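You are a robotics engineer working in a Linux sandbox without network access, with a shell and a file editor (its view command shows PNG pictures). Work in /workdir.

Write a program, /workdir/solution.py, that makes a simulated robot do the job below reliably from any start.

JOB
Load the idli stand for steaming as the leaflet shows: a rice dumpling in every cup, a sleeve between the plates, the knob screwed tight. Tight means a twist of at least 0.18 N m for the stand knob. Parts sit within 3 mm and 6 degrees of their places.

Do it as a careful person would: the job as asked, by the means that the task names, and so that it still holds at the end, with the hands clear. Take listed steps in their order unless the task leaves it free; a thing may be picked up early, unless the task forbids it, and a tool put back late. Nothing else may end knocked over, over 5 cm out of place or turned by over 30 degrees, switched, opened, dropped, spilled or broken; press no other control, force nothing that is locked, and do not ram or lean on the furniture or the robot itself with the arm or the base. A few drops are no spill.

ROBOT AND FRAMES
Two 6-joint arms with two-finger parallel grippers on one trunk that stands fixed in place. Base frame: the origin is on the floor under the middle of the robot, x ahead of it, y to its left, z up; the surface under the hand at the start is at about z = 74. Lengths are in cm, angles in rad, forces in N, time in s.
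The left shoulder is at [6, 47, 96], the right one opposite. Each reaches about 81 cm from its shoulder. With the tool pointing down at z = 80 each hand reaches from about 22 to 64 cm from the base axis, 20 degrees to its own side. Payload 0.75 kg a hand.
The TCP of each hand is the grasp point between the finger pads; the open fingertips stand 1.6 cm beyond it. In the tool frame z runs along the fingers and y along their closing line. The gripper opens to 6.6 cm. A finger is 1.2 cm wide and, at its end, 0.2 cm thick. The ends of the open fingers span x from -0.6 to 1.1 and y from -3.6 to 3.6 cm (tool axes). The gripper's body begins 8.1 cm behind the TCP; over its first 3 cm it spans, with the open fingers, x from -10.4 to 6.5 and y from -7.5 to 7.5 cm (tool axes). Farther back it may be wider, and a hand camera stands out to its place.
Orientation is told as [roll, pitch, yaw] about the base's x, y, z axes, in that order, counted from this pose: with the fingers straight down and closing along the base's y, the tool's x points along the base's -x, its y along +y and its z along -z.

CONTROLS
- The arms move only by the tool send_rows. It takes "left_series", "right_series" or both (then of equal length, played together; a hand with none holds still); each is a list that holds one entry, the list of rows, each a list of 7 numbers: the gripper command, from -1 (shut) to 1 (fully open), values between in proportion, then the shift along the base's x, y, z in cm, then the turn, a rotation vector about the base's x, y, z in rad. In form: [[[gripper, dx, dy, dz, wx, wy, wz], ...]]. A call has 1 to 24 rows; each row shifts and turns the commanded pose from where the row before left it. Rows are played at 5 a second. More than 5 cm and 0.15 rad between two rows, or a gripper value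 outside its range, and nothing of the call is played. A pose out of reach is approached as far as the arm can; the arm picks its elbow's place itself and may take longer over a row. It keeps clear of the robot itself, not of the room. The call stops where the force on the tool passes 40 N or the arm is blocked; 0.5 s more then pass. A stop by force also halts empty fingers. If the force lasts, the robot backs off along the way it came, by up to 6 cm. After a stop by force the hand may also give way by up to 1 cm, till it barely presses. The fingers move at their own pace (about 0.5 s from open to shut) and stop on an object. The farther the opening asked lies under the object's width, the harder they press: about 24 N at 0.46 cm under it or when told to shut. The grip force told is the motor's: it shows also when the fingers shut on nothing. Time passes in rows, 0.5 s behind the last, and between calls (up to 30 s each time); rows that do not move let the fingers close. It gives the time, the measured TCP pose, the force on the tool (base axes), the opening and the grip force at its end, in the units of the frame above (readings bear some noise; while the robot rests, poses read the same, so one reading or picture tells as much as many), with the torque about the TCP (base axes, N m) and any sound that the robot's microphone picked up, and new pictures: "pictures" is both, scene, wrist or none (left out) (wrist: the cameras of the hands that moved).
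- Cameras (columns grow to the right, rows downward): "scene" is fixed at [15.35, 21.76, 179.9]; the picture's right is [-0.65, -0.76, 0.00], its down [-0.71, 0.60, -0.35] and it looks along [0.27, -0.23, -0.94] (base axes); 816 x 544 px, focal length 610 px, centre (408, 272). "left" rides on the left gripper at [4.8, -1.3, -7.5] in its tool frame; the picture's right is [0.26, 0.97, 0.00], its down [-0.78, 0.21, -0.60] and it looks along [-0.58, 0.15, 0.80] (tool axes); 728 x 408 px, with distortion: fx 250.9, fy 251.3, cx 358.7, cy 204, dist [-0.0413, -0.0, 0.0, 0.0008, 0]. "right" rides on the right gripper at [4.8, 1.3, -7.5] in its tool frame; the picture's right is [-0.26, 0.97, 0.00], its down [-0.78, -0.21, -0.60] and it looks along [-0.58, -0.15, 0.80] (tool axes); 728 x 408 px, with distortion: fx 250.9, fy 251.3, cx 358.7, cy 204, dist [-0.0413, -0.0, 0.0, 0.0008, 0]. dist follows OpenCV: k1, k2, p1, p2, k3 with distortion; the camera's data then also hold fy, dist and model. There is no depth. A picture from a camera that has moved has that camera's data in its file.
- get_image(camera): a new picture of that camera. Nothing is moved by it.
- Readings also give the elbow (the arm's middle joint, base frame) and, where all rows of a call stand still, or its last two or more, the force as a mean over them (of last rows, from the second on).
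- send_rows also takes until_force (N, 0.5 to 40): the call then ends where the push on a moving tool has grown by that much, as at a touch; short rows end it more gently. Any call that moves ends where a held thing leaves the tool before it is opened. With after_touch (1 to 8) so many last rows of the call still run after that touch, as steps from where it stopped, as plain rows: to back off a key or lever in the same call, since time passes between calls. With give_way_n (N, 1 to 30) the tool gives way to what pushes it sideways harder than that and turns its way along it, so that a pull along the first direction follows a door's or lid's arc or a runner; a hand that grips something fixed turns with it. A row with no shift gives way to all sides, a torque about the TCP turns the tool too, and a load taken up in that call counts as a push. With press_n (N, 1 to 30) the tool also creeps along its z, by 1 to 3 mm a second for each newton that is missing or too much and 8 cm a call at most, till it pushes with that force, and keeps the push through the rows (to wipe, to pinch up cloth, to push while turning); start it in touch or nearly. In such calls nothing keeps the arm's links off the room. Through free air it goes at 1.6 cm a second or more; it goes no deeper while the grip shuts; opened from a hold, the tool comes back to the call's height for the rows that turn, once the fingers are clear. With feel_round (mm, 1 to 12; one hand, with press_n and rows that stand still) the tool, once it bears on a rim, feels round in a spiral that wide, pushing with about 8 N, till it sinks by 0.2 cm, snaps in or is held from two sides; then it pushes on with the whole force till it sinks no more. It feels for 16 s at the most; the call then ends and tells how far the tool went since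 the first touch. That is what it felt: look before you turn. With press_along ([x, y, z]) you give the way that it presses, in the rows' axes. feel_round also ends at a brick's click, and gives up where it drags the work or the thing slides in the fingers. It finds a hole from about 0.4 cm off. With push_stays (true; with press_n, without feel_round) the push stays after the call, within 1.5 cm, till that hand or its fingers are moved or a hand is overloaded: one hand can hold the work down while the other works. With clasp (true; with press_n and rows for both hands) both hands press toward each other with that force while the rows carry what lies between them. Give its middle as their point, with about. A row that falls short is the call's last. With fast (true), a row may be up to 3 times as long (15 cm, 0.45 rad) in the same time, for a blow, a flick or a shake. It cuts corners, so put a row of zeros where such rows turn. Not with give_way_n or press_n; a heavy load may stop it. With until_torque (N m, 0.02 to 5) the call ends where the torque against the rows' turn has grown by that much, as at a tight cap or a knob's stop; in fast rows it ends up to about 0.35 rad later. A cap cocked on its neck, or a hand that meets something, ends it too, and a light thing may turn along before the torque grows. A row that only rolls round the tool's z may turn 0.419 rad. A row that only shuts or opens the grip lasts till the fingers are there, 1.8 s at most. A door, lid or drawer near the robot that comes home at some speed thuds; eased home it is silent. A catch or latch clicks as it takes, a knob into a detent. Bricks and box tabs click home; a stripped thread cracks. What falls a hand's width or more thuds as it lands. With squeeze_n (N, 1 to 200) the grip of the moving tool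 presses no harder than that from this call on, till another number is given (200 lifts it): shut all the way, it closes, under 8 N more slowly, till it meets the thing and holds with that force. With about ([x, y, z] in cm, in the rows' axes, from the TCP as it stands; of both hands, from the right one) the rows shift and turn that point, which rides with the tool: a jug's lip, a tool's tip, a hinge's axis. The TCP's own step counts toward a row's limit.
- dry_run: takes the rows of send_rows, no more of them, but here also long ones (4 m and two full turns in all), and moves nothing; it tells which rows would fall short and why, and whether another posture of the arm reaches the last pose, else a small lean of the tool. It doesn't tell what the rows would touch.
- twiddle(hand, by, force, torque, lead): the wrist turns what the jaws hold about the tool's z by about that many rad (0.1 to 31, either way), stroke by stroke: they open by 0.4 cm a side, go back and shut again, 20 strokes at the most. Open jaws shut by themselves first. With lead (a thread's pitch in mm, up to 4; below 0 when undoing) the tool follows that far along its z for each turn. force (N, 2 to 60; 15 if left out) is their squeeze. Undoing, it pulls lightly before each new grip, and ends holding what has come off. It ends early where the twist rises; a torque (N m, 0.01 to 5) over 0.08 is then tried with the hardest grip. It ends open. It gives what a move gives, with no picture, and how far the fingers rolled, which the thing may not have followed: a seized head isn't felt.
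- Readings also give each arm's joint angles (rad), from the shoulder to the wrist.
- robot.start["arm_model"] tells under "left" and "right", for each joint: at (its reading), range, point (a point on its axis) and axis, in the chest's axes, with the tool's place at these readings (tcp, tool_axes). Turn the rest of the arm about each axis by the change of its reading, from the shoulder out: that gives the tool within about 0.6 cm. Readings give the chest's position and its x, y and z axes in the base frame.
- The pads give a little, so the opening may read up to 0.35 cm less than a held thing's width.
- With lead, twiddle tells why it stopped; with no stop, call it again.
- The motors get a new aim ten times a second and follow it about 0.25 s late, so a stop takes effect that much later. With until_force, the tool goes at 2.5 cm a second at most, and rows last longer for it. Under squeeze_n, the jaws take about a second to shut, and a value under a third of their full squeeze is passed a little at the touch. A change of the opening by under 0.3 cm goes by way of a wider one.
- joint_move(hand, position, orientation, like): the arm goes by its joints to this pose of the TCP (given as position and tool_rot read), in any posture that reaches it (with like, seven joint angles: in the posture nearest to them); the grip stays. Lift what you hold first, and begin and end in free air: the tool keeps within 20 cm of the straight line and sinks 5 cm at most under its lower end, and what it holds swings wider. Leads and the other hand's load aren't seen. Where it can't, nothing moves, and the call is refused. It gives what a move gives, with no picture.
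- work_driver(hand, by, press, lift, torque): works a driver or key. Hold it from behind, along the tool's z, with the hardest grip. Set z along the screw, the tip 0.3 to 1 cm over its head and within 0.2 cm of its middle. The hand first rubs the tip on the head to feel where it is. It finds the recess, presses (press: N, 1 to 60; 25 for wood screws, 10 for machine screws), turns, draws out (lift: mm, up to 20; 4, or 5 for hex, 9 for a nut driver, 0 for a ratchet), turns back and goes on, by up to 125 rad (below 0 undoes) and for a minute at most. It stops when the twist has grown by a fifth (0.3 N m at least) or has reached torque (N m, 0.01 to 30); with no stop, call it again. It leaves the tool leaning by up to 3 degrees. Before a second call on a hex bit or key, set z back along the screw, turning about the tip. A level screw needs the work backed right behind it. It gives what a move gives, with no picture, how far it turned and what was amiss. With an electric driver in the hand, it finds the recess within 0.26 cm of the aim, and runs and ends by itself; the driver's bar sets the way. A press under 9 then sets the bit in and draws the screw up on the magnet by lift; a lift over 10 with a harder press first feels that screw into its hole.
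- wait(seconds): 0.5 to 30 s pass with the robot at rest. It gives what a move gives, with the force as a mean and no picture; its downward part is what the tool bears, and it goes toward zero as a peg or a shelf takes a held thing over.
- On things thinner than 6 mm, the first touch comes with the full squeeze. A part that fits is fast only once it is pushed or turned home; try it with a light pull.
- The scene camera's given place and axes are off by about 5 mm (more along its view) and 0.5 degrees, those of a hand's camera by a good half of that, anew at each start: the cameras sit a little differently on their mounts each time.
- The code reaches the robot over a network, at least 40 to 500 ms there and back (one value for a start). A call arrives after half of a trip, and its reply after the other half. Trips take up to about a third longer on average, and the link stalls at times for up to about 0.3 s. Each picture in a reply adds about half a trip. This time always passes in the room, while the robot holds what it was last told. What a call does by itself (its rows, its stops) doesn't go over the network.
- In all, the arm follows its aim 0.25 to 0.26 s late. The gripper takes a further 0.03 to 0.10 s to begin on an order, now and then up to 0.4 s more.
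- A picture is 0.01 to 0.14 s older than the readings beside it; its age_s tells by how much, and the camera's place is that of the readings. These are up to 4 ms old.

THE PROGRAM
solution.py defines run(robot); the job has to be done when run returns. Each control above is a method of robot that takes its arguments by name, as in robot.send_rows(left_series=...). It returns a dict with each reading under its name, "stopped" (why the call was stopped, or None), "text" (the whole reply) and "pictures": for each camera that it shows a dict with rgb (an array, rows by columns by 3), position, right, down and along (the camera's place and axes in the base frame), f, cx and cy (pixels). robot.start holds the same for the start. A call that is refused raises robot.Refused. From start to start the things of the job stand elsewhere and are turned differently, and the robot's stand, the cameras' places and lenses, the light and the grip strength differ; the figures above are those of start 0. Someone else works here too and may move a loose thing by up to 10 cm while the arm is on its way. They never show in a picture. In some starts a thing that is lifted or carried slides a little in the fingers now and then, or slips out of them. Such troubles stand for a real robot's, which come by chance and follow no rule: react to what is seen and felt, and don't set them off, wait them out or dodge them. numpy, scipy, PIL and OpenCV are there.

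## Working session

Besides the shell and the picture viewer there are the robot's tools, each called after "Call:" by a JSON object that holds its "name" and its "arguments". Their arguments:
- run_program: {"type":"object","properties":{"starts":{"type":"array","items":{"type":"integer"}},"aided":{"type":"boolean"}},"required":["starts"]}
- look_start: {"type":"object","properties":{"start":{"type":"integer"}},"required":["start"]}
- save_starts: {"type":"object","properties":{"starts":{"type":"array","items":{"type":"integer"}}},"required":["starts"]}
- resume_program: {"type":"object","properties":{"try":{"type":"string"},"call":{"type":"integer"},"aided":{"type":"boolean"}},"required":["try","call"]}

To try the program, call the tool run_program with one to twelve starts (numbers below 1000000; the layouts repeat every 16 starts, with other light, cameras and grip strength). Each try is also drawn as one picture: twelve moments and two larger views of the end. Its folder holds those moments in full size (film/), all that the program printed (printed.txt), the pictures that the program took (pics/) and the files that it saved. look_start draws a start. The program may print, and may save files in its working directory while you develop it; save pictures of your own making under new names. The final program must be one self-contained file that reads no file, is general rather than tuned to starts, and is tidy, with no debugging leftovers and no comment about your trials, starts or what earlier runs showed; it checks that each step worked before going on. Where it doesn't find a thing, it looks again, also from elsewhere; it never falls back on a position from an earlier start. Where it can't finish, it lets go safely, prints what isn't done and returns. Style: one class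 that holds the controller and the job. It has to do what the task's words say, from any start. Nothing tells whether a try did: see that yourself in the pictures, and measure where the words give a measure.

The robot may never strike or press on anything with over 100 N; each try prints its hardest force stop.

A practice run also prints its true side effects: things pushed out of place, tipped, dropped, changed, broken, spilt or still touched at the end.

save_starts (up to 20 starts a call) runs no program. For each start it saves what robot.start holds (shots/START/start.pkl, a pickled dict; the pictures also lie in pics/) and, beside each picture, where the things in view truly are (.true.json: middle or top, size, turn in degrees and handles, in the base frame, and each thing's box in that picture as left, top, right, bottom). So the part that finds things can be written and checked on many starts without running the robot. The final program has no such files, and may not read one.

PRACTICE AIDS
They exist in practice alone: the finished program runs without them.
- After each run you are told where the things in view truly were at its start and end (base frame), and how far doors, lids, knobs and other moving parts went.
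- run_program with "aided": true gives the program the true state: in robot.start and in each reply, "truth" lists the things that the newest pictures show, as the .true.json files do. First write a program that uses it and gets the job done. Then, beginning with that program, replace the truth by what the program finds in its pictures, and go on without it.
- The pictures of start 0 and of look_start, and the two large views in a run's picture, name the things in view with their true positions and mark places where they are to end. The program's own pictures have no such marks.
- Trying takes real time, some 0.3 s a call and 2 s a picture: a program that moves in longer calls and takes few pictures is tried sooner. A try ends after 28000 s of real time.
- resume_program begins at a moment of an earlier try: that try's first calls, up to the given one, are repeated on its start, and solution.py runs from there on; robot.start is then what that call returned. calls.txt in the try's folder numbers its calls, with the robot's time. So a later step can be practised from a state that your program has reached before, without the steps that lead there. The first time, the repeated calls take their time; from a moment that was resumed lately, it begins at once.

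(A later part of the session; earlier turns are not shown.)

```bash
cd /workdir && ls -la . src dev && wc -l src/*.py && cat mk.sh && cat src/a_base.py
```

```text
.:
total 100
drwxr-xr-x  8 agent agent  4096 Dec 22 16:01 .
drwxr-xr-x 22 root  root   4096 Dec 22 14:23 ..
drwxr-xr-x  2 agent agent  4096 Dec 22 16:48 dev
-rwxr-xr-x  1 agent agent   307 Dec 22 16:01 mk.sh
drwxr-xr-x  2 agent agent  4096 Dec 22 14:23 pics
drwxr-xr-x 22 agent agent  4096 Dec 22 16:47 runs
drwxr-xr-x 18 agent agent  4096 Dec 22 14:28 shots
-rw-r--r--  1 agent agent 65232 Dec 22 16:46 solution.py
drwxr-xr-x  2 agent agent  4096 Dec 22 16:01 src
drwxr-xr-x  3 agent agent  4096 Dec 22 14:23 start0

dev:
total 157464
drwxr-xr-x 2 agent agent      4096 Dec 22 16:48 .
drwxr-xr-x 8 agent agent      4096 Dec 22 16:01 ..
-rw-r--r-- 1 agent agent       569 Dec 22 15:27 E.pkl
-rw-r--r-- 1 agent agent    625299 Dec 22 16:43 a.png
-rw-r--r-- 1 agent agent      1494 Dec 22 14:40 an1.py
-rw-r--r-- 1 agent agent      2307 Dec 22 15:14 an10.py
-rw-r--r-- 1 agent agent       869 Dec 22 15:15 an11.py
-rw-r--r-- 1 agent agent      1433 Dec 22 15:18 an12.py
-rw-r--r-- 1 agent agent       463 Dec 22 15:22 an13.py
-rw-r--r-- 1 agent agent       899 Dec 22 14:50 an2.py
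-rw-r--r-- 1 agent agent      1224 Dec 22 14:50 an3.py
-rw-r--r-- 1 agent agent      1829 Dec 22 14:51 an4.py
-rw-r--r-- 1 agent agent      1924 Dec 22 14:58 an5.py
-rw-r--r-- 1 agent agent      1986 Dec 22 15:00 an6.py
-rw-r--r-- 1 agent agent      2794 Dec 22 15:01 an7.py
-rw-r--r-- 1 agent agent      2807 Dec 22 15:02 an7b.py
-rw-r--r-- 1 agent agent       505 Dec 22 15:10 an8.py
-rw-r--r-- 1 agent agent      2209 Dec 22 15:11 an9.py
-rw-r--r-- 1 agent agent   2283727 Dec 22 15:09 b.png
-rw-r--r-- 1 agent agent      1851 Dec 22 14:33 base.py
-rw-r--r-- 1 agent agent      5920 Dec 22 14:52 core.py
-rw-r--r-- 1 agent agent      3967 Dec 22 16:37 dbg.py
-rw-r--r-- 1 agent agent      1877 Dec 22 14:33 e1.py
-rw-r--r-- 1 agent agent      1853 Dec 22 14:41 e2.py
-rw-r--r-- 1 agent agent      2910 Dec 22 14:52 e3.py
-rw-r--r-- 1 agent agent       971 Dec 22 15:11 e4.py
-rw-r--r-- 1 agent agent      2810 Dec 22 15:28 e5.py
-rw-r--r-- 1 agent agent       524 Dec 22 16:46 e6.py
-rw-r--r-- 1 agent agent      1211 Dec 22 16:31 e7.py
-rw-r--r-- 1 agent agent       843 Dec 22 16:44 e8.py
-rw-r--r-- 1 agent agent       300 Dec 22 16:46 ed.py
-rw-r--r-- 1 agent agent     25828 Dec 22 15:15 err.pkl
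-rw-r--r-- 1 agent agent      1724 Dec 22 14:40 kin.py
-rw-r--r-- 1 agent agent   1274069 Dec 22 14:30 leaf.png
-rw-r--r-- 1 agent agent   2377029 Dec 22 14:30 m0.png
-rw-r--r-- 1 agent agent   2607648 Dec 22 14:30 m1.png
-rw-r--r-- 1 agent agent   2522821 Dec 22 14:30 m2.png
-rw-r--r-- 1 agent agent   2576283 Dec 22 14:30 m3.png
-rw-r--r-- 1 agent agent      3402 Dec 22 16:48 mock.py
-rw-r--r-- 1 agent agent      1043 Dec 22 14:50 plot.py
-rw-r--r-- 1 agent agent      1566 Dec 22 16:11 show.py
-rw-r--r-- 1 agent agent      1102 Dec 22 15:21 t1.py
-rw-r--r-- 1 agent agent      2101 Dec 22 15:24 t2.py
-rw-r--r-- 1 agent agent      2416 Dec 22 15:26 t3.py
-rw-r--r-- 1 agent agent       434 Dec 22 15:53 t4.py
-rw-r--r-- 1 agent agent       465 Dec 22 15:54 t5.py
-rw-r--r-- 1 agent agent      2840 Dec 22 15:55 t6.py
-rw-r--r-- 1 agent agent       271 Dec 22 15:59 t7.py
-rw-r--r-- 1 agent agent       254 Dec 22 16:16 t8.py
-rw-r--r-- 1 agent agent       988 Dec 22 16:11 u2.py
-rw-r--r-- 1 agent agent       469 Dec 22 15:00 util.py
-rw-r--r-- 1 agent agent 146747055 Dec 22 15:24 views.pkl
-rw-r--r-- 1 agent agent      5508 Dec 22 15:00 vis.py

src:
total 76
drwxr-xr-x 2 agent agent  4096 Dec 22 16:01 .
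drwxr-xr-x 8 agent agent  4096 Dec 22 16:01 ..
-rw-r--r-- 1 agent agent 14719 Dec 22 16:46 a_base.py
-rw-r--r-- 1 agent agent  6501 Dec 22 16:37 b_find.py
-rw-r--r-- 1 agent agent 10689 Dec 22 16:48 c_arm.py
-rw-r--r-- 1 agent agent 10536 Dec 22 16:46 d_ctl.py
-rw-r--r-- 1 agent agent 18306 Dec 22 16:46 e_job.py
  340 src/a_base.py
  123 src/b_find.py
  219 src/c_arm.py
  208 src/d_ctl.py
  347 src/e_job.py
 1237 total
#!/bin/bash
# usage: mk.sh experiment.py [state.pkl]
cd /workdir
cat src/[a-y]_*.py dev/dbg.py > solution.py
if [ -n "$2" ]; then python3 -c "import base64,sys;print('BLOB=base64.b64decode(%r)'%base64.b64encode(open('$2','rb').read()))" >> solution.py; fi
cat $1 >> solution.py
python3 -c "import solution"
"""Loads the idli stand as its leaflet shows: three plates, each filled with four dumplings,
the middle one staggered, a sleeve between each two, and the knob screwed tight on top.

Lengths are in cm and angles in rad. A part's place is the middle of its foot.
"""
import itertools
import math
from types import SimpleNamespace as Record

import cv2
import numpy as np
from scipy.optimize import least_squares

deg = math.radians
TAU = 2 * math.pi
EYE, UP = np.eye(3), np.array([0.0, 0.0, 1.0])
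DOWN, MIRROR = np.diag([-1.0, 1.0, -1.0]), np.diag([1.0, -1.0, 1.0])

# The table and the parts.
TABLE, BOARD = 74.0, 74.9
BASE_RADIUS, COLLAR_TOP, ROD_RADIUS, ROD_TOP = 6.2, 1.8, 0.4, 16.3
PLATE_RADIUS, BEAD, DECK, HUB_RADIUS, HUB_TOP, CUP_RADIUS, CUP_CIRCLE = 7.66, 0.2, 1.41, 1.09, 3.2, 2.53, 4.5
DUMPLING_RADIUS, DUMPLING_HALF, DUMPLING_MIDDLE, CUP_FLOOR = 1.88, 1.79, 1.58, 0.25
SLEEVE_RADIUS, SLEEVE_TOP = 1.1, 1.8
KNOB_RADIUS, KNOB_STEM, KNOB_NECK, KNOB_TOP = 1.55, 1.0, 1.6, 3.0

# The arms: link lengths, joint friction as a dead band, and sag under their own weight.
UPPER_ARM, FOREARM, HAND, ELBOW_BEND = math.hypot(30, 6), 30.0, 20.0, math.atan2(6, 30)
DEAD_BAND = np.array([2.3, 19.0, 8.5, 2.3, 3.3, 3.5]) * 1e-3
SAG = np.array([[0, 14, 0, 0, 0, 0], [0, 14, 6, 0, 0, 0], [0, 7, -4, 10, 15, 0]]).T * 1e-3
YIELD = np.array([0, 0.5, 0.5, 1.0, 1.0, 0]) * 1e-4
OPEN, HOVER = 6.6, 4.5

# The stand is loaded where both arms reach it well.
SITE = np.array([31.0, 0.0, TABLE])

# The table and the robot's platform, as wide posts (x, y, radius, top, rounding).
FURNITURE = [(0, 0, 200, TABLE, 0), (-1e4, 0, 1e4 + 19.5, 82.5, 0)]


# ---------------------------------------------------------------- geometry

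def vec(*values):
    return np.array(values, float)


def norm(v):
    return float(np.linalg.norm(v))


def wrap(angle, period=TAU):
    return (angle + period / 2) % period - period / 2


def rot(vector):
    return cv2.Rodrigues(np.array(vector, float))[0]


def rotvec(R):
    axis = vec(R[2, 1] - R[1, 2], R[0, 2] - R[2, 0], R[1, 0] - R[0, 1]) / 2
    sine = norm(axis)
    return axis if sine < 1e-9 else axis * math.atan2(sine, (np.trace(R) - 1) / 2) / sine


def ry(angle):
    c, s = math.cos(angle), math.sin(angle)
    return np.array([[c, 0, s], [0, 1, 0], [-s, 0, c]])


def rz(angle):
    c, s = math.cos(angle), math.sin(angle)
    return np.array([[c, -s, 0], [s, c, 0], [0, 0, 1]])


def bearing(v):
    return math.atan2(v[1], v[0])


def heading(angle):
    return vec(math.cos(angle), math.sin(angle), 0)


def apart(a, b):
    """The level distance between two places."""
    return math.hypot(a[0] - b[0], a[1] - b[1])


def attitude(yaw, tilt):
    """Tool axes with the fingers raised by tilt from straight down, toward the bearing yaw."""
    return rz(yaw) @ ry(-tilt) @ DOWN


# ---------------------------------------------------------------- kinematics

def links(q):
    """The frames of turret, upper arm, forearm and tool of a right arm."""
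    turret = rz(q[0])
    fore = turret @ ry(q[1] + q[2])
    return turret, turret @ ry(q[1] + ELBOW_BEND), fore, fore @ rz(q[3]) @ ry(q[4]) @ rz(q[5])


def forward(arm, q):
    _, upper, fore, tool = links(q)
    p = UPPER_ARM * upper[:, 2] + FOREARM * fore[:, 2] + HAND * tool[:, 2]
    return arm.shoulder + arm.side @ p, arm.side @ tool @ arm.side


def inverse(arm, p, R):
    """The joint angles for a tool pose, elbow up; None where it is out of reach."""
    R = arm.side @ R @ arm.side
    wrist = arm.side @ (p - arm.shoulder) - HAND * R[:, 2]
    cosine = (wrist @ wrist - UPPER_ARM ** 2 - FOREARM ** 2) / (2 * UPPER_ARM * FOREARM)
    if abs(cosine) > 1:
        return None
    elbow = math.acos(cosine)
    lift = (math.atan2(math.hypot(wrist[0], wrist[1]), wrist[2])
            - math.atan2(FOREARM * math.sin(elbow), UPPER_ARM + FOREARM * cosine))
    W = (rz(bearing(wrist)) @ ry(lift + elbow)).T @ R
    return vec(bearing(wrist), lift - ELBOW_BEND, elbow + ELBOW_BEND, math.atan2(W[1, 2], W[0, 2]),
               math.acos(np.clip(W[2, 2], -1, 1)), math.atan2(W[2, 1], -W[2, 0]))


def levers(q):
    """For each joint, the torque arm of a unit weight at the end of each unit link."""
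    turret, upper, fore, tool = links(q)
    axes = np.array([UP, turret[:, 1], turret[:, 1], fore[:, 2], fore @ rz(q[3])[:, 1], tool[:, 2]])
    table = np.zeros((6, 3))
    for column, (link, joints) in enumerate(((upper[:, 2], 2), (fore[:, 2], 3), (tool[:, 2], 6))):
        table[:joints, column] = axes[:joints, 0] * link[1] - axes[:joints, 1] * link[0]
    return table


# ---------------------------------------------------------------- outlines of the parts
# An outline takes the camera's place in the part's frame; it gives edge points and tangents.

def ring(radius, z, count, at=(0, 0), middle=0.0, span=TAU):
    a = middle + span * ((np.arange(count) + 0.5) / count - 0.5)
    return (np.c_[at[0] + radius * np.cos(a), at[1] + radius * np.sin(a), np.full(count, z)],
            np.c_[-np.sin(a), np.cos(a), np.zeros(count)])


def flanks(radius, low, high, count, eye):
    spread = math.acos(min(1.0, radius / max(math.hypot(eye[0], eye[1]), 1e-6)))
    z = np.linspace(low, high, count)[:, None] * UP
    return (np.vstack([radius * heading(bearing(eye) + s * spread) + z for s in (1, -1)]),
            np.tile(UP, (2 * count, 1)))


def near_arc(radius, z, count, eye):
    return ring(radius, z, count, middle=bearing(eye), span=deg(160))


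def join(*pieces):
    return np.vstack([p[0] for p in pieces]), np.vstack([p[1] for p in pieces])


def cup_places():
    return [CUP_CIRCLE * heading(k * TAU / 4) for k in range(4)]


def rim_outline(eye):
    """The outer edge of a plate's rolled rim."""
    points, tangents = ring(PLATE_RADIUS - BEAD, DECK - 0.04, 96)
    out = np.cross(tangents, points - eye)
    out *= np.sign((out * points)[:, :2].sum(1, keepdims=True)) / np.linalg.norm(out, axis=1, keepdims=True)
    return points + BEAD * out, tangents


def plate_outline(eye):
    inner_rim = [ring(PLATE_RADIUS - BEAD + 0.02, DECK, 64)] if norm(eye) < 16 else []
    return join(rim_outline(eye), *inner_rim, ring(HUB_RADIUS - 0.04, HUB_TOP, 24),
                *[ring(CUP_RADIUS, DECK, 28, cup) for cup in cup_places()])


def dumpling_outline(eye):
    size = vec(DUMPLING_RADIUS, DUMPLING_RADIUS, DUMPLING_HALF)
    e = (eye - DUMPLING_MIDDLE * UP) / size
    far = max(norm(e), 1.01)
    e = e / norm(e)
    u = np.cross(e, vec(0.31, 0.53, 0.11))
    u /= norm(u)
    v = np.cross(e, u)
    t = np.arange(40)[:, None] * TAU / 40
    edge = e / far + math.sqrt(1 - far ** -2) * (u * np.cos(t) + v * np.sin(t))
    return edge * size + DUMPLING_MIDDLE * UP, (v * np.cos(t) - u * np.sin(t)) * size


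def sleeve_outline(eye):
    return join(ring(SLEEVE_RADIUS, SLEEVE_TOP, 32), flanks(SLEEVE_RADIUS, 0.2, SLEEVE_TOP - 0.2, 6, eye),
                near_arc(SLEEVE_RADIUS, 0, 12, eye))


def knob_outline(eye):
    return join(ring(KNOB_RADIUS, KNOB_TOP, 20, middle=bearing(-eye), span=deg(180)),
                flanks(KNOB_RADIUS, KNOB_NECK, KNOB_TOP, 5, eye), near_arc(KNOB_RADIUS, KNOB_NECK, 12, eye),
                flanks(KNOB_STEM, 0.1, 0.8, 3, eye), near_arc(KNOB_STEM, 0, 8, eye))


def stand_outline(eye):
    return join(ring(BASE_RADIUS, 0.4, 72), flanks(ROD_RADIUS, COLLAR_TOP + 0.5, ROD_TOP - 0.3, 20, eye))


def finger_outline(eye):
    """The inner, end and outer edges of both open fingers, in the tool's frame."""
    corners = np.array([(-1.785, 0.45, -3.0), (-0.145, 0, 1.505), (0.85, 0.03, 1.595), (1.425, 1.535, -1.5)])
    fingers = [(corners + [0, OPEN / 2, 0]) * [1, s, 1] for s in (1, -1)]
    return join(*[(np.linspace(a, b, count + 2)[1:-1], np.tile((b - a) / norm(b - a), (count, 1)))
                  for finger in fingers for a, b, count in zip(finger, finger[1:], (14, 6, 12))])


# ---------------------------------------------------------------- pictures

def camera_axes(picture):
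    u, _, vt = np.linalg.svd(np.array([picture["right"], picture["down"], picture["along"]], float))
    return u @ vt


def make_view(picture, position, axes):
    """A picture with its camera (axes as rows), prepared for finding edges."""
    lab = cv2.cvtColor(picture["rgb"].astype(np.float32) / 255, cv2.COLOR_RGB2Lab)
    return Record(position=position, axes=axes, tensors={},
                  focal=vec(picture["f"], picture.get("fy", picture["f"])),
                  centre=vec(picture["cx"], picture["cy"]) - 0.5,
                  lens=np.array(picture.get("dist", np.zeros(5)), float),
                  lab=cv2.GaussianBlur(lab * np.float32([1, 1.6, 1.6]), (0, 0), 0.6),
                  hidden=np.zeros(lab.shape[:2], np.uint8))


def project(view, points):
    local = (points - view.position) @ view.axes.T
    x = local[..., :2] / np.maximum(local[..., 2:], 1e-3)
    r2, k = np.minimum((x * x).sum(-1, keepdims=True), 5.0), view.lens
    bent = x * (1 + r2 * (k[0] + r2 * (k[1] + r2 * k[4])))
    bent += 2 * x * (x[..., :1] * k[3] + x[..., 1:] * k[2]) + r2 * k[[3, 2]]
    return bent * view.focal + view.centre


def hide(view, bodies, margin=3):
    """The view without the pixels that these convex bodies (sets of points) cover."""
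    hidden = view.hidden.copy()
    for body in bodies:
        body = body[(body - view.position) @ view.axes[2] > 0.5]
        if len(body) > 2:
            hull = cv2.convexHull(project(view, body).clip(-3000, 3000).round().astype(np.int32))
            cv2.fillConvexPoly(hidden, hull, 1)
            cv2.polylines(hidden, [hull], True, 1, 2 * margin)
    return Record(**{**vars(view), "hidden": hidden})


def visible(view, pixels):
    rows, columns = view.hidden.shape
    u = np.clip(pixels[..., 0], 0, columns - 1).astype(int)
    v = np.clip(pixels[..., 1], 0, rows - 1).astype(int)
    return (u > 1) & (u < columns - 2) & (v > 1) & (v < rows - 2) & (view.hidden[v, u] == 0)


def sample(image, pixels):
    pixels = pixels.astype(np.float32)
    return cv2.remap(image, pixels[..., 0], pixels[..., 1], cv2.INTER_LINEAR, borderMode=cv2.BORDER_REPLICATE)


def trace(view, outline, place, axes):
    """An outline's points (from the part's place), their pixels, and its normals in the picture."""
    points, tangents = outline(axes.T @ (view.position - place))
    points = points @ axes.T
    pixels = project(view, place + points)
    along = project(view, place + points + 0.01 * tangents @ axes.T) - pixels
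    along /= np.linalg.norm(along, axis=1, keepdims=True) + 1e-12
    return points, pixels, along[:, ::-1] * [1, -1]


def edge_score(view, pixels, normals, blur):
    """From 0 to 1: how well each row of pixels lies on edges that run across the normals."""
    if blur not in view.tensors:
        smooth = cv2.GaussianBlur(view.lab, (0, 0), blur)
        gx, gy = (cv2.Sobel(smooth, -1, dx, 1 - dx, scale=blur / 8) for dx in (1, 0))
        view.tensors[blur] = np.dstack([(gx * gx).sum(2), (gx * gy).sum(2), (gy * gy).sum(2)])
    t, (nx, ny) = sample(view.tensors[blur], pixels), normals.T
    across = np.maximum(nx * nx * t[..., 0] + 2 * nx * ny * t[..., 1] + ny * ny * t[..., 2], 0)
    along = np.maximum(t[..., 0] + t[..., 2] - across, 0)
    strength, seen = np.maximum(np.sqrt(across) - 1.5 * np.sqrt(along), 0), visible(view, pixels)
    return (seen * strength / (strength + 1.5)).sum(-1) / np.maximum(seen.sum(-1), 0.6 * len(normals))


def scan(view, outline, place, axes, reach, height=0.0):
    """Scores a grid of places around a guess; gives the places, their scores and the grid's step."""
    points, _, normals = trace(view, outline, place, axes)
    scale = view.focal[0] / norm(place - view.position)
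    step = max(2 / scale, reach / 16)
    level, upright = (np.arange(-round(r / step), round(r / step) + 1) * step for r in (reach, height))
    places = place + np.stack(np.meshgrid(level, level, upright), -1).reshape(-1, 3)
    blur, skip = round(np.clip(1.4 * step * scale, 2, 8)) / 2, max(1, len(points) // 90)
    return places, edge_score(view, project(view, places[:, None] + points[::skip]), normals[::skip], blur), step


def peaks(places, scores, spacing, count):
    found = []
    while len(found) < count and scores.max() > 0:
        best = int(np.argmax(scores))
        found.append(places[best])
        scores = np.where(np.linalg.norm(places - places[best], axis=1) < spacing, 0, scores)
    return found


def nearest_edges(view, pixels, normals, width):
    """Each pixel's offset along its normal to the best edge within width, and that edge's weight."""
    steps = np.arange(-width - 1, width + 1.01, 0.5)
    line, along = pixels[:, None] + steps[:, None] * normals[:, None], normals[:, None, ::-1] * [-1, 1]
    profile = sum(sample(view.lab, line + k * along) for k in (-1, 0, 1)) / 3
    slope, steps = np.linalg.norm(profile[:, 2:] - profile[:, :-2], axis=2), steps[2:-2]
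    is_peak = (slope[:, 1:-1] >= slope[:, :-2]) & (slope[:, 1:-1] >= slope[:, 2:])
    best = np.argmax(np.sqrt(slope[:, 1:-1]) * is_peak * np.exp(-0.5 * (steps / width) ** 2), 1)
    row = np.arange(len(best))
    a, b, c = (slope[row, best + k] for k in range(3))
    offset = steps[best] + 0.25 * np.clip((a - c) / np.minimum(a - 2 * b + c, -1e-6), -1, 1)
    return offset, visible(view, pixels) * is_peak[row, best] * b * b / (b * b + 4)


def fit(view, outline, place, axes, doubt, widths=(5, 3, 2, 2), start=None):
    """Fits an outline to the picture's edges. doubt: how far off the guess may be, in three
    shifts and three turns. The result's quality is the share of the visible outline on edges."""
    doubt = np.maximum(np.array(doubt, float), 1e-6)
    change = np.zeros(6) if start is None else np.r_[start - place, 0, 0, 0]
    for width in widths:
        at = place + change[:3]
        points, pixels, normals = trace(view, outline, at, rot(change[3:]) @ axes)
        offset, weight = nearest_edges(view, pixels, normals, width)
        motions = list(EYE) + [np.cross(axis, points) for axis in EYE]
        J = np.stack([((project(view, at + points + 1e-3 * m) - pixels) * normals).sum(1)
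                      for m in motions], 1) * 1e3 * doubt
        step = np.zeros(6)
        for _ in range(5):
            w = weight / (1 + ((offset - J @ step) / (0.3 * width)) ** 2) ** 2
            H = J.T @ (J * w[:, None]) + np.eye(6)
            step = np.linalg.solve(H, J.T @ (w * offset) - change / doubt)
        change = change + step * doubt
    seen = visible(view, pixels)
    return Record(place=place + change[:3], axes=rot(change[3:]) @ axes, seen=seen.mean(),
                  quality=(weight * (np.abs(offset - J @ step) < 0.9)).sum() / max(seen.sum(), 0.3 * len(seen)),
                  cov=np.linalg.inv(H) * np.outer(doubt, doubt))
```

```bash
cd /workdir && cat src/b_find.py src/c_arm.py
```

```text
# ---------------------------------------------------------------- finding the parts

def top_colour(view, part, place):
    """Lightness and colourfulness of a part's upper face, and the lightness around it."""
    face, around = (sample(view.lab, project(view, place + ring(*r, 24)[0])[None])[0]
                    for r in (part.face, (1.25 * part.radius + 0.3, part.face[1])))
    light, a, b = np.median(face, axis=0)
    return light, math.hypot(a, b) / (light + 16), np.median(around[:, 0])


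def looks_white(light, colour, around):
    return light > 35 and colour < 0.6 and light > 0.9 * around


def looks_steel(light, colour, around):
    return light > 15 and colour < 0.5


def looks_black(light, colour, around):
    return light < 0.7 * around


def rim_balls(radius, z, size):
    return np.c_[ring(radius - size, z, 16)[0], np.full(16, size)]


# face: a ring on the upper side; least: the fit's quality that counts; balls and posts: the shape for
# keeping clear; grasp and width: where it is held and how wide it is there; squeeze and weight in N.
STAND = Record(name="stand", count=1, outline=stand_outline, rough=stand_outline, radius=BASE_RADIUS,
               face=(4.5, 0.4), looks=looks_steel, least=0.5, balls=rim_balls(BASE_RADIUS, 0.5, 0.5),
               posts=[(BASE_RADIUS, 0.6, 0), (ROD_RADIUS, ROD_TOP, 0)],
               grasp=12.5, width=2 * ROD_RADIUS, squeeze=200, weight=4.5)
PLATE = Record(name="plate", count=3, outline=plate_outline, rough=rim_outline, radius=PLATE_RADIUS,
               face=(7.3, DECK), looks=looks_steel, least=0.45, balls=rim_balls(PLATE_RADIUS, 1.0, 1.0),
               posts=[(PLATE_RADIUS, DECK, 0), (HUB_RADIUS, HUB_TOP, 0)],
               grasp=2.75, width=2 * HUB_RADIUS, squeeze=200, weight=1.0)
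DUMPLING = Record(name="dumpling", count=12, outline=dumpling_outline, rough=dumpling_outline,
                  radius=DUMPLING_RADIUS, face=(0.7, 2.2), looks=looks_white, least=0.55,
                  balls=np.array([[0, 0, 1.7, 1.8]]), posts=[(0, DUMPLING_MIDDLE, 1.85)],
                  grasp=DUMPLING_MIDDLE, width=3.7, squeeze=5, weight=0.25)
SLEEVE = Record(name="sleeve", count=2, outline=sleeve_outline, rough=sleeve_outline, radius=SLEEVE_RADIUS,
                face=(0.85, SLEEVE_TOP), looks=looks_steel, least=0.5, balls=np.array([[0, 0, 1.1, 1.1]]),
                posts=[(SLEEVE_RADIUS, SLEEVE_TOP, 0)], grasp=1.25, width=2 * SLEEVE_RADIUS, squeeze=200, weight=0.3)
KNOB = Record(name="knob", count=1, outline=knob_outline, rough=knob_outline, radius=KNOB_RADIUS,
              face=(0.8, KNOB_TOP), looks=looks_black, least=0.4, balls=np.array([[0, 0, 1.5, 1.5]]),
              posts=[(KNOB_RADIUS, KNOB_TOP, 0)], grasp=2.3, width=2 * KNOB_RADIUS, squeeze=200, weight=0.2)


def make_thing(part, place, axes=EYE):
    """A part that stands upright at a place."""
    return Record(part=part, place=np.array(place, float), axes=rz(bearing(axes[:, 0])))


def hulls_of(thing):
    """Convex bodies around a thing, for masking it in pictures."""
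    if thing.part is DUMPLING:
        return ball_hulls([np.r_[thing.place + DUMPLING_MIDDLE * UP, DUMPLING_RADIUS]])
    return [thing.place + np.vstack([ring(radius, z, 24)[0] for z in (0, top)]) @ thing.axes.T
            for radius, top, _ in thing.part.posts]


def ball_hulls(balls):
    corners = np.array([c for c in itertools.product((-1, 0, 1), repeat=3) if any(c)], float)
    corners /= np.linalg.norm(corners, axis=1, keepdims=True)
    return [ball[:3] + 1.1 * ball[3] * corners for ball in balls]


def refine(view, part, guess, start, doubt, axes=None):
    """Fits a part from a rough start. A plate's turn is searched for unless axes are given."""
    if part is PLATE and axes is None:
        rim = fit(view, rim_outline, guess, EYE, doubt, start=start)
        yaws = np.arange(30) * TAU / 120
        traces = [trace(view, plate_outline, rim.place, rz(yaw)) for yaw in yaws]
        axes = rz(yaws[np.argmax([edge_score(view, t[1][None], t[2], 1.5)[0] for t in traces])])
        start = rim.place
    found = fit(view, part.outline, guess, EYE if axes is None else axes, doubt, start=start)
    found.part = part
    found.sure = found.quality > part.least and found.seen > 0.3 and part.looks(*top_colour(view, part, found.place))
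    return found


def locate(view, part, guess, reach, height=0.15, lean=0.01, axes=None):
    """The part nearest in looks to what is expected within reach of the guess, or None."""
    places, scores, step = scan(view, part.rough if axes is None else part.outline, guess,
                                EYE if axes is None else axes, reach, height)
    doubt = [reach, reach, height, lean, lean, 0.1 * (part is PLATE)]
    found = [refine(view, part, guess, start, doubt, axes) for start in peaks(places, scores, 3 * step, 3)]
    return max((f for f in found if f.sure), key=lambda f: f.quality, default=None)


def locate_rod(view, foot, low):
    """The top of the stand's rod, judged by its bare length above the height low; None if unseen."""
    def outline(eye):
        return flanks(ROD_RADIUS, low - ROD_TOP + 0.3, -0.1, 40, eye)

    top = foot + ROD_TOP * UP
    places, scores, step = scan(view, outline, top, EYE, 0.6)
    best = max((fit(view, outline, top, EYE, [0.4, 0.4, 0, 0.004, 0.004, 0], (3, 2, 2), start)
                for start in peaks(places, scores, 3 * step, 3)), key=lambda f: f.quality, default=None)
    return best if best and best.quality > 0.2 else None


def survey(view, part, level):
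    """All parts of one kind that a picture shows at about this level within the arms' reach."""
    places, scores = [], []
    for x, y in itertools.product(np.arange(20, 76, 6.0), np.arange(-60, 67, 6.0)):
        tile = vec(x, y, level)
        near = (tile - view.position) @ view.axes[2] > 6
        if near and visible(view, project(view, tile + ring(3, 0, 8)[0])).any():
            grid, score, _ = scan(view, part.rough, tile, EYE, 3.1)
            places.append(grid)
            scores.append(score)
    if not places:
        return []
    starts = peaks(np.vstack(places), np.concatenate(scores), 0.7 * part.radius, 40 if part.radius < 3 else 10)
    doubt = [1, 1, 0.5, 0.01, 0.01, 0.1 * (part is PLATE)]
    found = []
    for f in sorted((refine(view, part, p, p, doubt) for p in starts), key=lambda f: -f.quality):
        if f.sure and f.seen > 0.6 and all(apart(f.place, g.place) > 1.7 * part.radius for g in found):
            found.append(f)
    return found


# ---------------------------------------------------------------- the arms

def make_arm(start, name):
    """An arm's model. error holds its six joint offsets and its camera's shift and turn."""
    model, picture = start["arm_model"][name], start["pictures"][name]
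    arm = Record(name=name, sign=1 if name == "left" else -1, side=MIRROR if name == "left" else EYE,
                 shoulder=np.round(start["chest position"], 1) + model["point"][1],
                 limits=np.delete(model["range"], 2, 0).T, error=np.zeros(12),
                 sliding=np.zeros(6), bias=np.zeros(6), load=0.0, opening=OPEN, held=None, gripped=0.0, adrift=True)
    read(arm, start)
    arm.command = arm.q
    arm.lens_place, arm.lens_axes = arm.R.T @ (picture["position"] - arm.p), camera_axes(picture) @ arm.R
    arm.lens_shift, arm.lens_doubt = measure_mount(make_view(picture, arm.lens_place, arm.lens_axes))
    return arm


def measure_mount(view):
    """How far a hand's camera sits off its told place, by its view of the fingers, and how surely."""
    places, scores, step = scan(view, finger_outline, np.zeros(3), EYE, 0.9, 0.9)
    best = max((fit(view, finger_outline, np.zeros(3), EYE, [0.3] * 3 + [deg(0.3)] * 3, (5, 4, 3, 2, 2), start)
                for start in peaks(places, scores, 3 * step, 4)), key=lambda f: f.quality)
    if best.quality < 0.6:
        return np.zeros(3), 0.3
    return best.axes.T @ (view.position - best.place) - view.position, 0.06


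def read(arm, reply):
    roll, pitch, yaw = reply[arm.name + "_tool_rot"]
    told = np.delete(reply[arm.name + "_joint angles"], 2)
    finer = inverse(arm, vec(*reply[arm.name + "_position"]), rz(yaw) @ ry(pitch) @ rot([roll, 0, 0]) @ DOWN)
    set_joints(arm, finer if finer is not None and np.abs(finer - told).max() < 0.01 else told)
    arm.width = reply[arm.name + "_grip_width"]


def set_joints(arm, q):
    arm.q = q
    arm.p, arm.R = forward(arm, q + arm.error[:6])


def camera_pose(arm, q, error):
    p, R = forward(arm, q + error[:6])
    return p + R @ (arm.lens_place + arm.lens_shift + error[6:9]), arm.lens_axes @ (R @ rot(error[9:])).T


def joints_for(arm, p, R):
    """The joint readings at which the tool truly has this pose; None if that is awkward."""
    q = inverse(arm, p, R)
    if q is None:
        return None
    q = q - arm.error[:6]
    inside = (q > arm.limits[0] + 0.1).all() and (q < arm.limits[1] - 0.1).all()
    return q if inside and q[2] > ELBOW_BEND + 0.3 and q[4] > 0.22 else None


def droop(arm, q):
    """How far the joints' aims must lie beyond q to hold the arm and its load there."""
    table = levers(q)
    return (table * SAG).sum(1) + arm.load * YIELD * (table @ [UPPER_ARM, FOREARM, HAND])


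def grasp_point(thing, R):
    """Where the tool stands when it holds a thing near the fingers' ends with this attitude."""
    pinch = vec(0, 0, 0.7) if R[2, 2] < -0.995 else vec(0.3, 0, 0.4 if thing.part is STAND else 0.9)
    return thing.place + thing.part.grasp * UP - R @ pinch


def in_hand(arm):
    """The held thing where it is now."""
    return Record(part=arm.held.part, place=arm.p + arm.R @ arm.held.offset, axes=arm.R @ arm.held.turn)


def hold(arm, thing):
    """Notes how a thing sits in the hand."""
    arm.held = Record(part=thing.part, offset=arm.R.T @ (thing.place - arm.p), turn=arm.R.T @ thing.axes)
    arm.load = thing.part.weight


def finger_hulls(arm):
    """Convex bodies around the two fingers, for masking them in pictures."""
    blade = [(-0.4, 0, 1.6), (0.95, 0, 1.6), (-0.4, 0.25, 1.6), (0.95, 0.25, 1.6),
             (1.65, 0, -2.1), (1.65, 1.8, -2.1), (-1.3, 0, -3.8), (-1.3, 2.0, -3.8)]
    root = [(x, y, z) for x, z in ((1.6, -2.1), (2.55, -3.5), (2.6, -5.0), (-1.3, -3.8), (-2.0, -8), (2.0, -8))
            for y in (0, 2.5)]
    return [arm.p + ((np.array(body) + [0, arm.width / 2, 0]) * [1, s, 1]) @ arm.R.T
            for body in (blade, root) for s in (1, -1)]


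def arm_balls(arm, q, opening=None):
    """Balls (x, y, z, radius) that fill the hand, the forearm and what the hand holds."""
    half = (opening or arm.width) / 2
    finger = [(-0.1, 0.15, 1.35, 0.25), (0.6, 0.15, 1.35, 0.25), (-0.2, 0.35, 0.2, 0.45), (0.7, 0.35, 0.2, 0.45),
              (-0.3, 0.65, -1.2, 0.7), (0.8, 0.65, -1.2, 0.7), (-0.5, 0.9, -2.6, 0.9), (1.2, 0.9, -2.6, 0.9),
              (-1.0, 1.1, -4.5, 1.2), (2.0, 1.1, -4.3, 1.2)]
    balls = [(x, s * (half + y), z, r) for x, y, z, r in finger for s in (1, -1)]
    balls += [(0, y, -8.3, 1.9) for y in (-6, -4, -2, 0, 2, 4, 6)] + [(0, 0, -z, 3.2) for z in (11.5, 14, 17, 20)]
    balls += [(5.4, -1.3 * arm.sign, -7.8, 1.3), (3.2, -arm.sign, -8.4, 0.8), (-4.5, 0, -12.3, 0.8)]
    balls += [(x, y, -11.5, 1.8) for x in (-7.3, -9.0) for y in (-1, 1)]
    balls = np.array(balls, float)
    if arm.held:
        load = arm.held.part.balls.copy()
        load[:, :3] = arm.held.offset + load[:, :3] @ arm.held.turn.T
        balls = np.vstack([balls, load])
    p, R = forward(arm, q + arm.error[:6])
    balls[:, :3] = p + balls[:, :3] @ R.T
    back = arm.side @ links(q + arm.error[:6])[2][:, 2]
    return np.vstack([balls, [np.r_[p - HAND * R[:, 2] - d * back, 3.2] for d in range(4, 31, 4)]])


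def gap_to_posts(balls, posts):
    """The least gap between balls and upright posts (x, y, radius, top, rounding)."""
    out = np.linalg.norm(balls[:, None, :2] - posts[:, :2], axis=2) - posts[:, 2]
    over = balls[:, 2:3] - posts[:, 3]
    gaps = np.hypot(np.maximum(out, 0), np.maximum(over, 0)) + np.minimum(np.maximum(out, over), 0)
    return float((gaps - posts[:, 4] - balls[:, 3:]).min(initial=99))


def gap_to_balls(balls, others):
    return float((np.linalg.norm(balls[:, None, :3] - others[:, :3], axis=2) - balls[:, 3:] - others[:, 3]).min())


def segment(arm, start, end, jointwise=False):
    """Closely spaced joint readings from one set to another, straight in space or in the joints."""
    (p0, R0), (p1, R1) = (forward(arm, q + arm.error[:6]) for q in (start, end))
    count = int(max(norm(p1 - p0) / 1.5, np.abs(end - start).max() / 0.08)) + 1
    shares = np.arange(1, count + 1) / count
    if jointwise or np.abs(end - start).max() < 0.05:
        return [start + (end - start) * s for s in shares]
    turn = rotvec(R1 @ R0.T)
    path = [joints_for(arm, p0 + (p1 - p0) * s, rot(turn * s) @ R0) for s in shares[:-1]] + [end]
    if any(q is None for q in path) or np.abs(np.diff([start] + path, axis=0)).max() > 0.3:
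        return None
    return path


def timed(arm, path, speed):
    """The path as one point for each row, eased at both ends."""
    path = np.array([arm.q] + list(path))
    poses = [forward(arm, q) for q in path]
    times = np.cumsum([0] + [
        max(norm(p1 - p0) / speed, norm(rotvec(R1 @ R0.T)) / 0.58, np.abs(dq).max() / 0.9, 1e-6)
        for (p0, R0), (p1, R1), dq in zip(poses, poses[1:], np.diff(path, axis=0))])
    count = int(times[-1] * 5 * 1.22) + 1
    s = np.arange(1, count + 1) / count
    s = 0.55 * s + 0.45 * s * s * (3 - 2 * s)
    return list(np.array([np.interp(s * times[-1], times, column) for column in path.T]).T)


def solve_errors(arms, marks, sightings):
    """Joint offsets and camera errors that best explain the sightings of marks of known height.

    A sighting holds a camera (an arm and its joints, or the scene camera's told pose), the
    marks' numbers, their places in the camera's frame and a weight matrix for each."""
    doubt = [np.r_[np.radians([1.5, 1, 1, 3.5, 2, 2.5]), [arm.lens_doubt] * 3, [deg(0.3)] * 3] for arm in arms]
    doubt = np.r_[doubt[0], doubt[1], 0.5, 0.5, 0.8, [deg(0.5)] * 3, np.full(2 * len(marks), 2.0)]

    def unpack(x):
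        x = x * doubt
        return x[:24].reshape(2, 12), x[24:30], marks + np.c_[x[30:].reshape(-1, 2), np.zeros(len(marks))]

    def misfit(x):
        errors, scene_error, places = unpack(x)
        rows = [x]
        for s in sightings:
            if s.arm is None:
                position, axes = s.position + scene_error[:3], s.axes @ rot(scene_error[3:]).T
            else:
                position, axes = camera_pose(s.arm, s.q, errors[int(s.arm is arms[1])])
            wrong = np.einsum("nij,nj->ni", s.weights, (places[s.numbers] - position) @ axes.T - s.places)
            rows.append((wrong / (1 + (wrong ** 2).sum(1, keepdims=True) / 9) ** 0.35).ravel())
        return np.concatenate(rows)

    return unpack(least_squares(misfit, np.zeros(len(doubt)), max_nfev=10).x)


def marks_of(thing):
    """The points by which a plate or a dumpling serves for calibration."""
    if thing.part is PLATE:
        return thing.place + (np.array(cup_places()) + DECK * UP) @ thing.axes.T
    return thing.place[None] + DUMPLING_MIDDLE * UP


def sight(view, things, pivot):
    """Finds known things in the picture of a camera that may be turned by degrees about pivot."""
    def together(eye):
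        pieces = [(t, *t.part.outline(t.axes.T @ (eye + pivot - t.place))) for t in things]
        return join(*[(p @ t.axes.T + t.place - pivot, d @ t.axes.T) for t, p, d in pieces])

    points, pixels, normals = trace(view, together, pivot, EYE)
    use = np.flatnonzero(visible(view, pixels))
    if len(use) < 60:
        return {}
    use = use[::len(use) // 150 + 1]
    turns = np.array([rot(w) for w in deg(1) * np.mgrid[-7:8, -7:8, -7:8].reshape(3, -1).T])
    scores = edge_score(view, project(view, pivot + points[use] @ turns.transpose(0, 2, 1)), normals[use], 3.0)
    whole = max((fit(view, together, pivot, turns[i], [0.8] * 3 + [0.04] * 3, (9, 7, 5, 4, 3, 2, 2))
                 for i in np.argsort(-scores)[:6]), key=lambda f: f.quality)
    found = {}
    for number, t in enumerate(things):
        place = whole.place + whole.axes @ (t.place - pivot)
        f = refine(view, t.part, place, place, [1, 1, 1] + [0.03 * (t.part is PLATE)] * 3, whole.axes @ t.axes)
        if f.sure and f.seen > 0.6:
            found[number] = f
    return found


def make_sighting(view, found, first_mark, arm=None):
    numbers, places, weights = [], [], []
    for number, f in found.items():
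        for k, mark in enumerate(marks_of(f)):
            local = view.axes @ (mark - view.position)
            by_size = local * 0.5 * norm(local) / (view.focal[0] * f.part.radius)
            cov = view.axes @ f.cov[:3, :3] @ view.axes.T + np.outer(by_size, by_size) + 0.06 ** 2 * EYE
            numbers.append(first_mark[number] + k)
            places.append(local)
            weights.append(np.linalg.cholesky(np.linalg.inv(cov)).T)
    return Record(arm=arm, q=arm and arm.q, position=view.position, axes=view.axes,
                  numbers=numbers, places=np.array(places), weights=np.array(weights))
```

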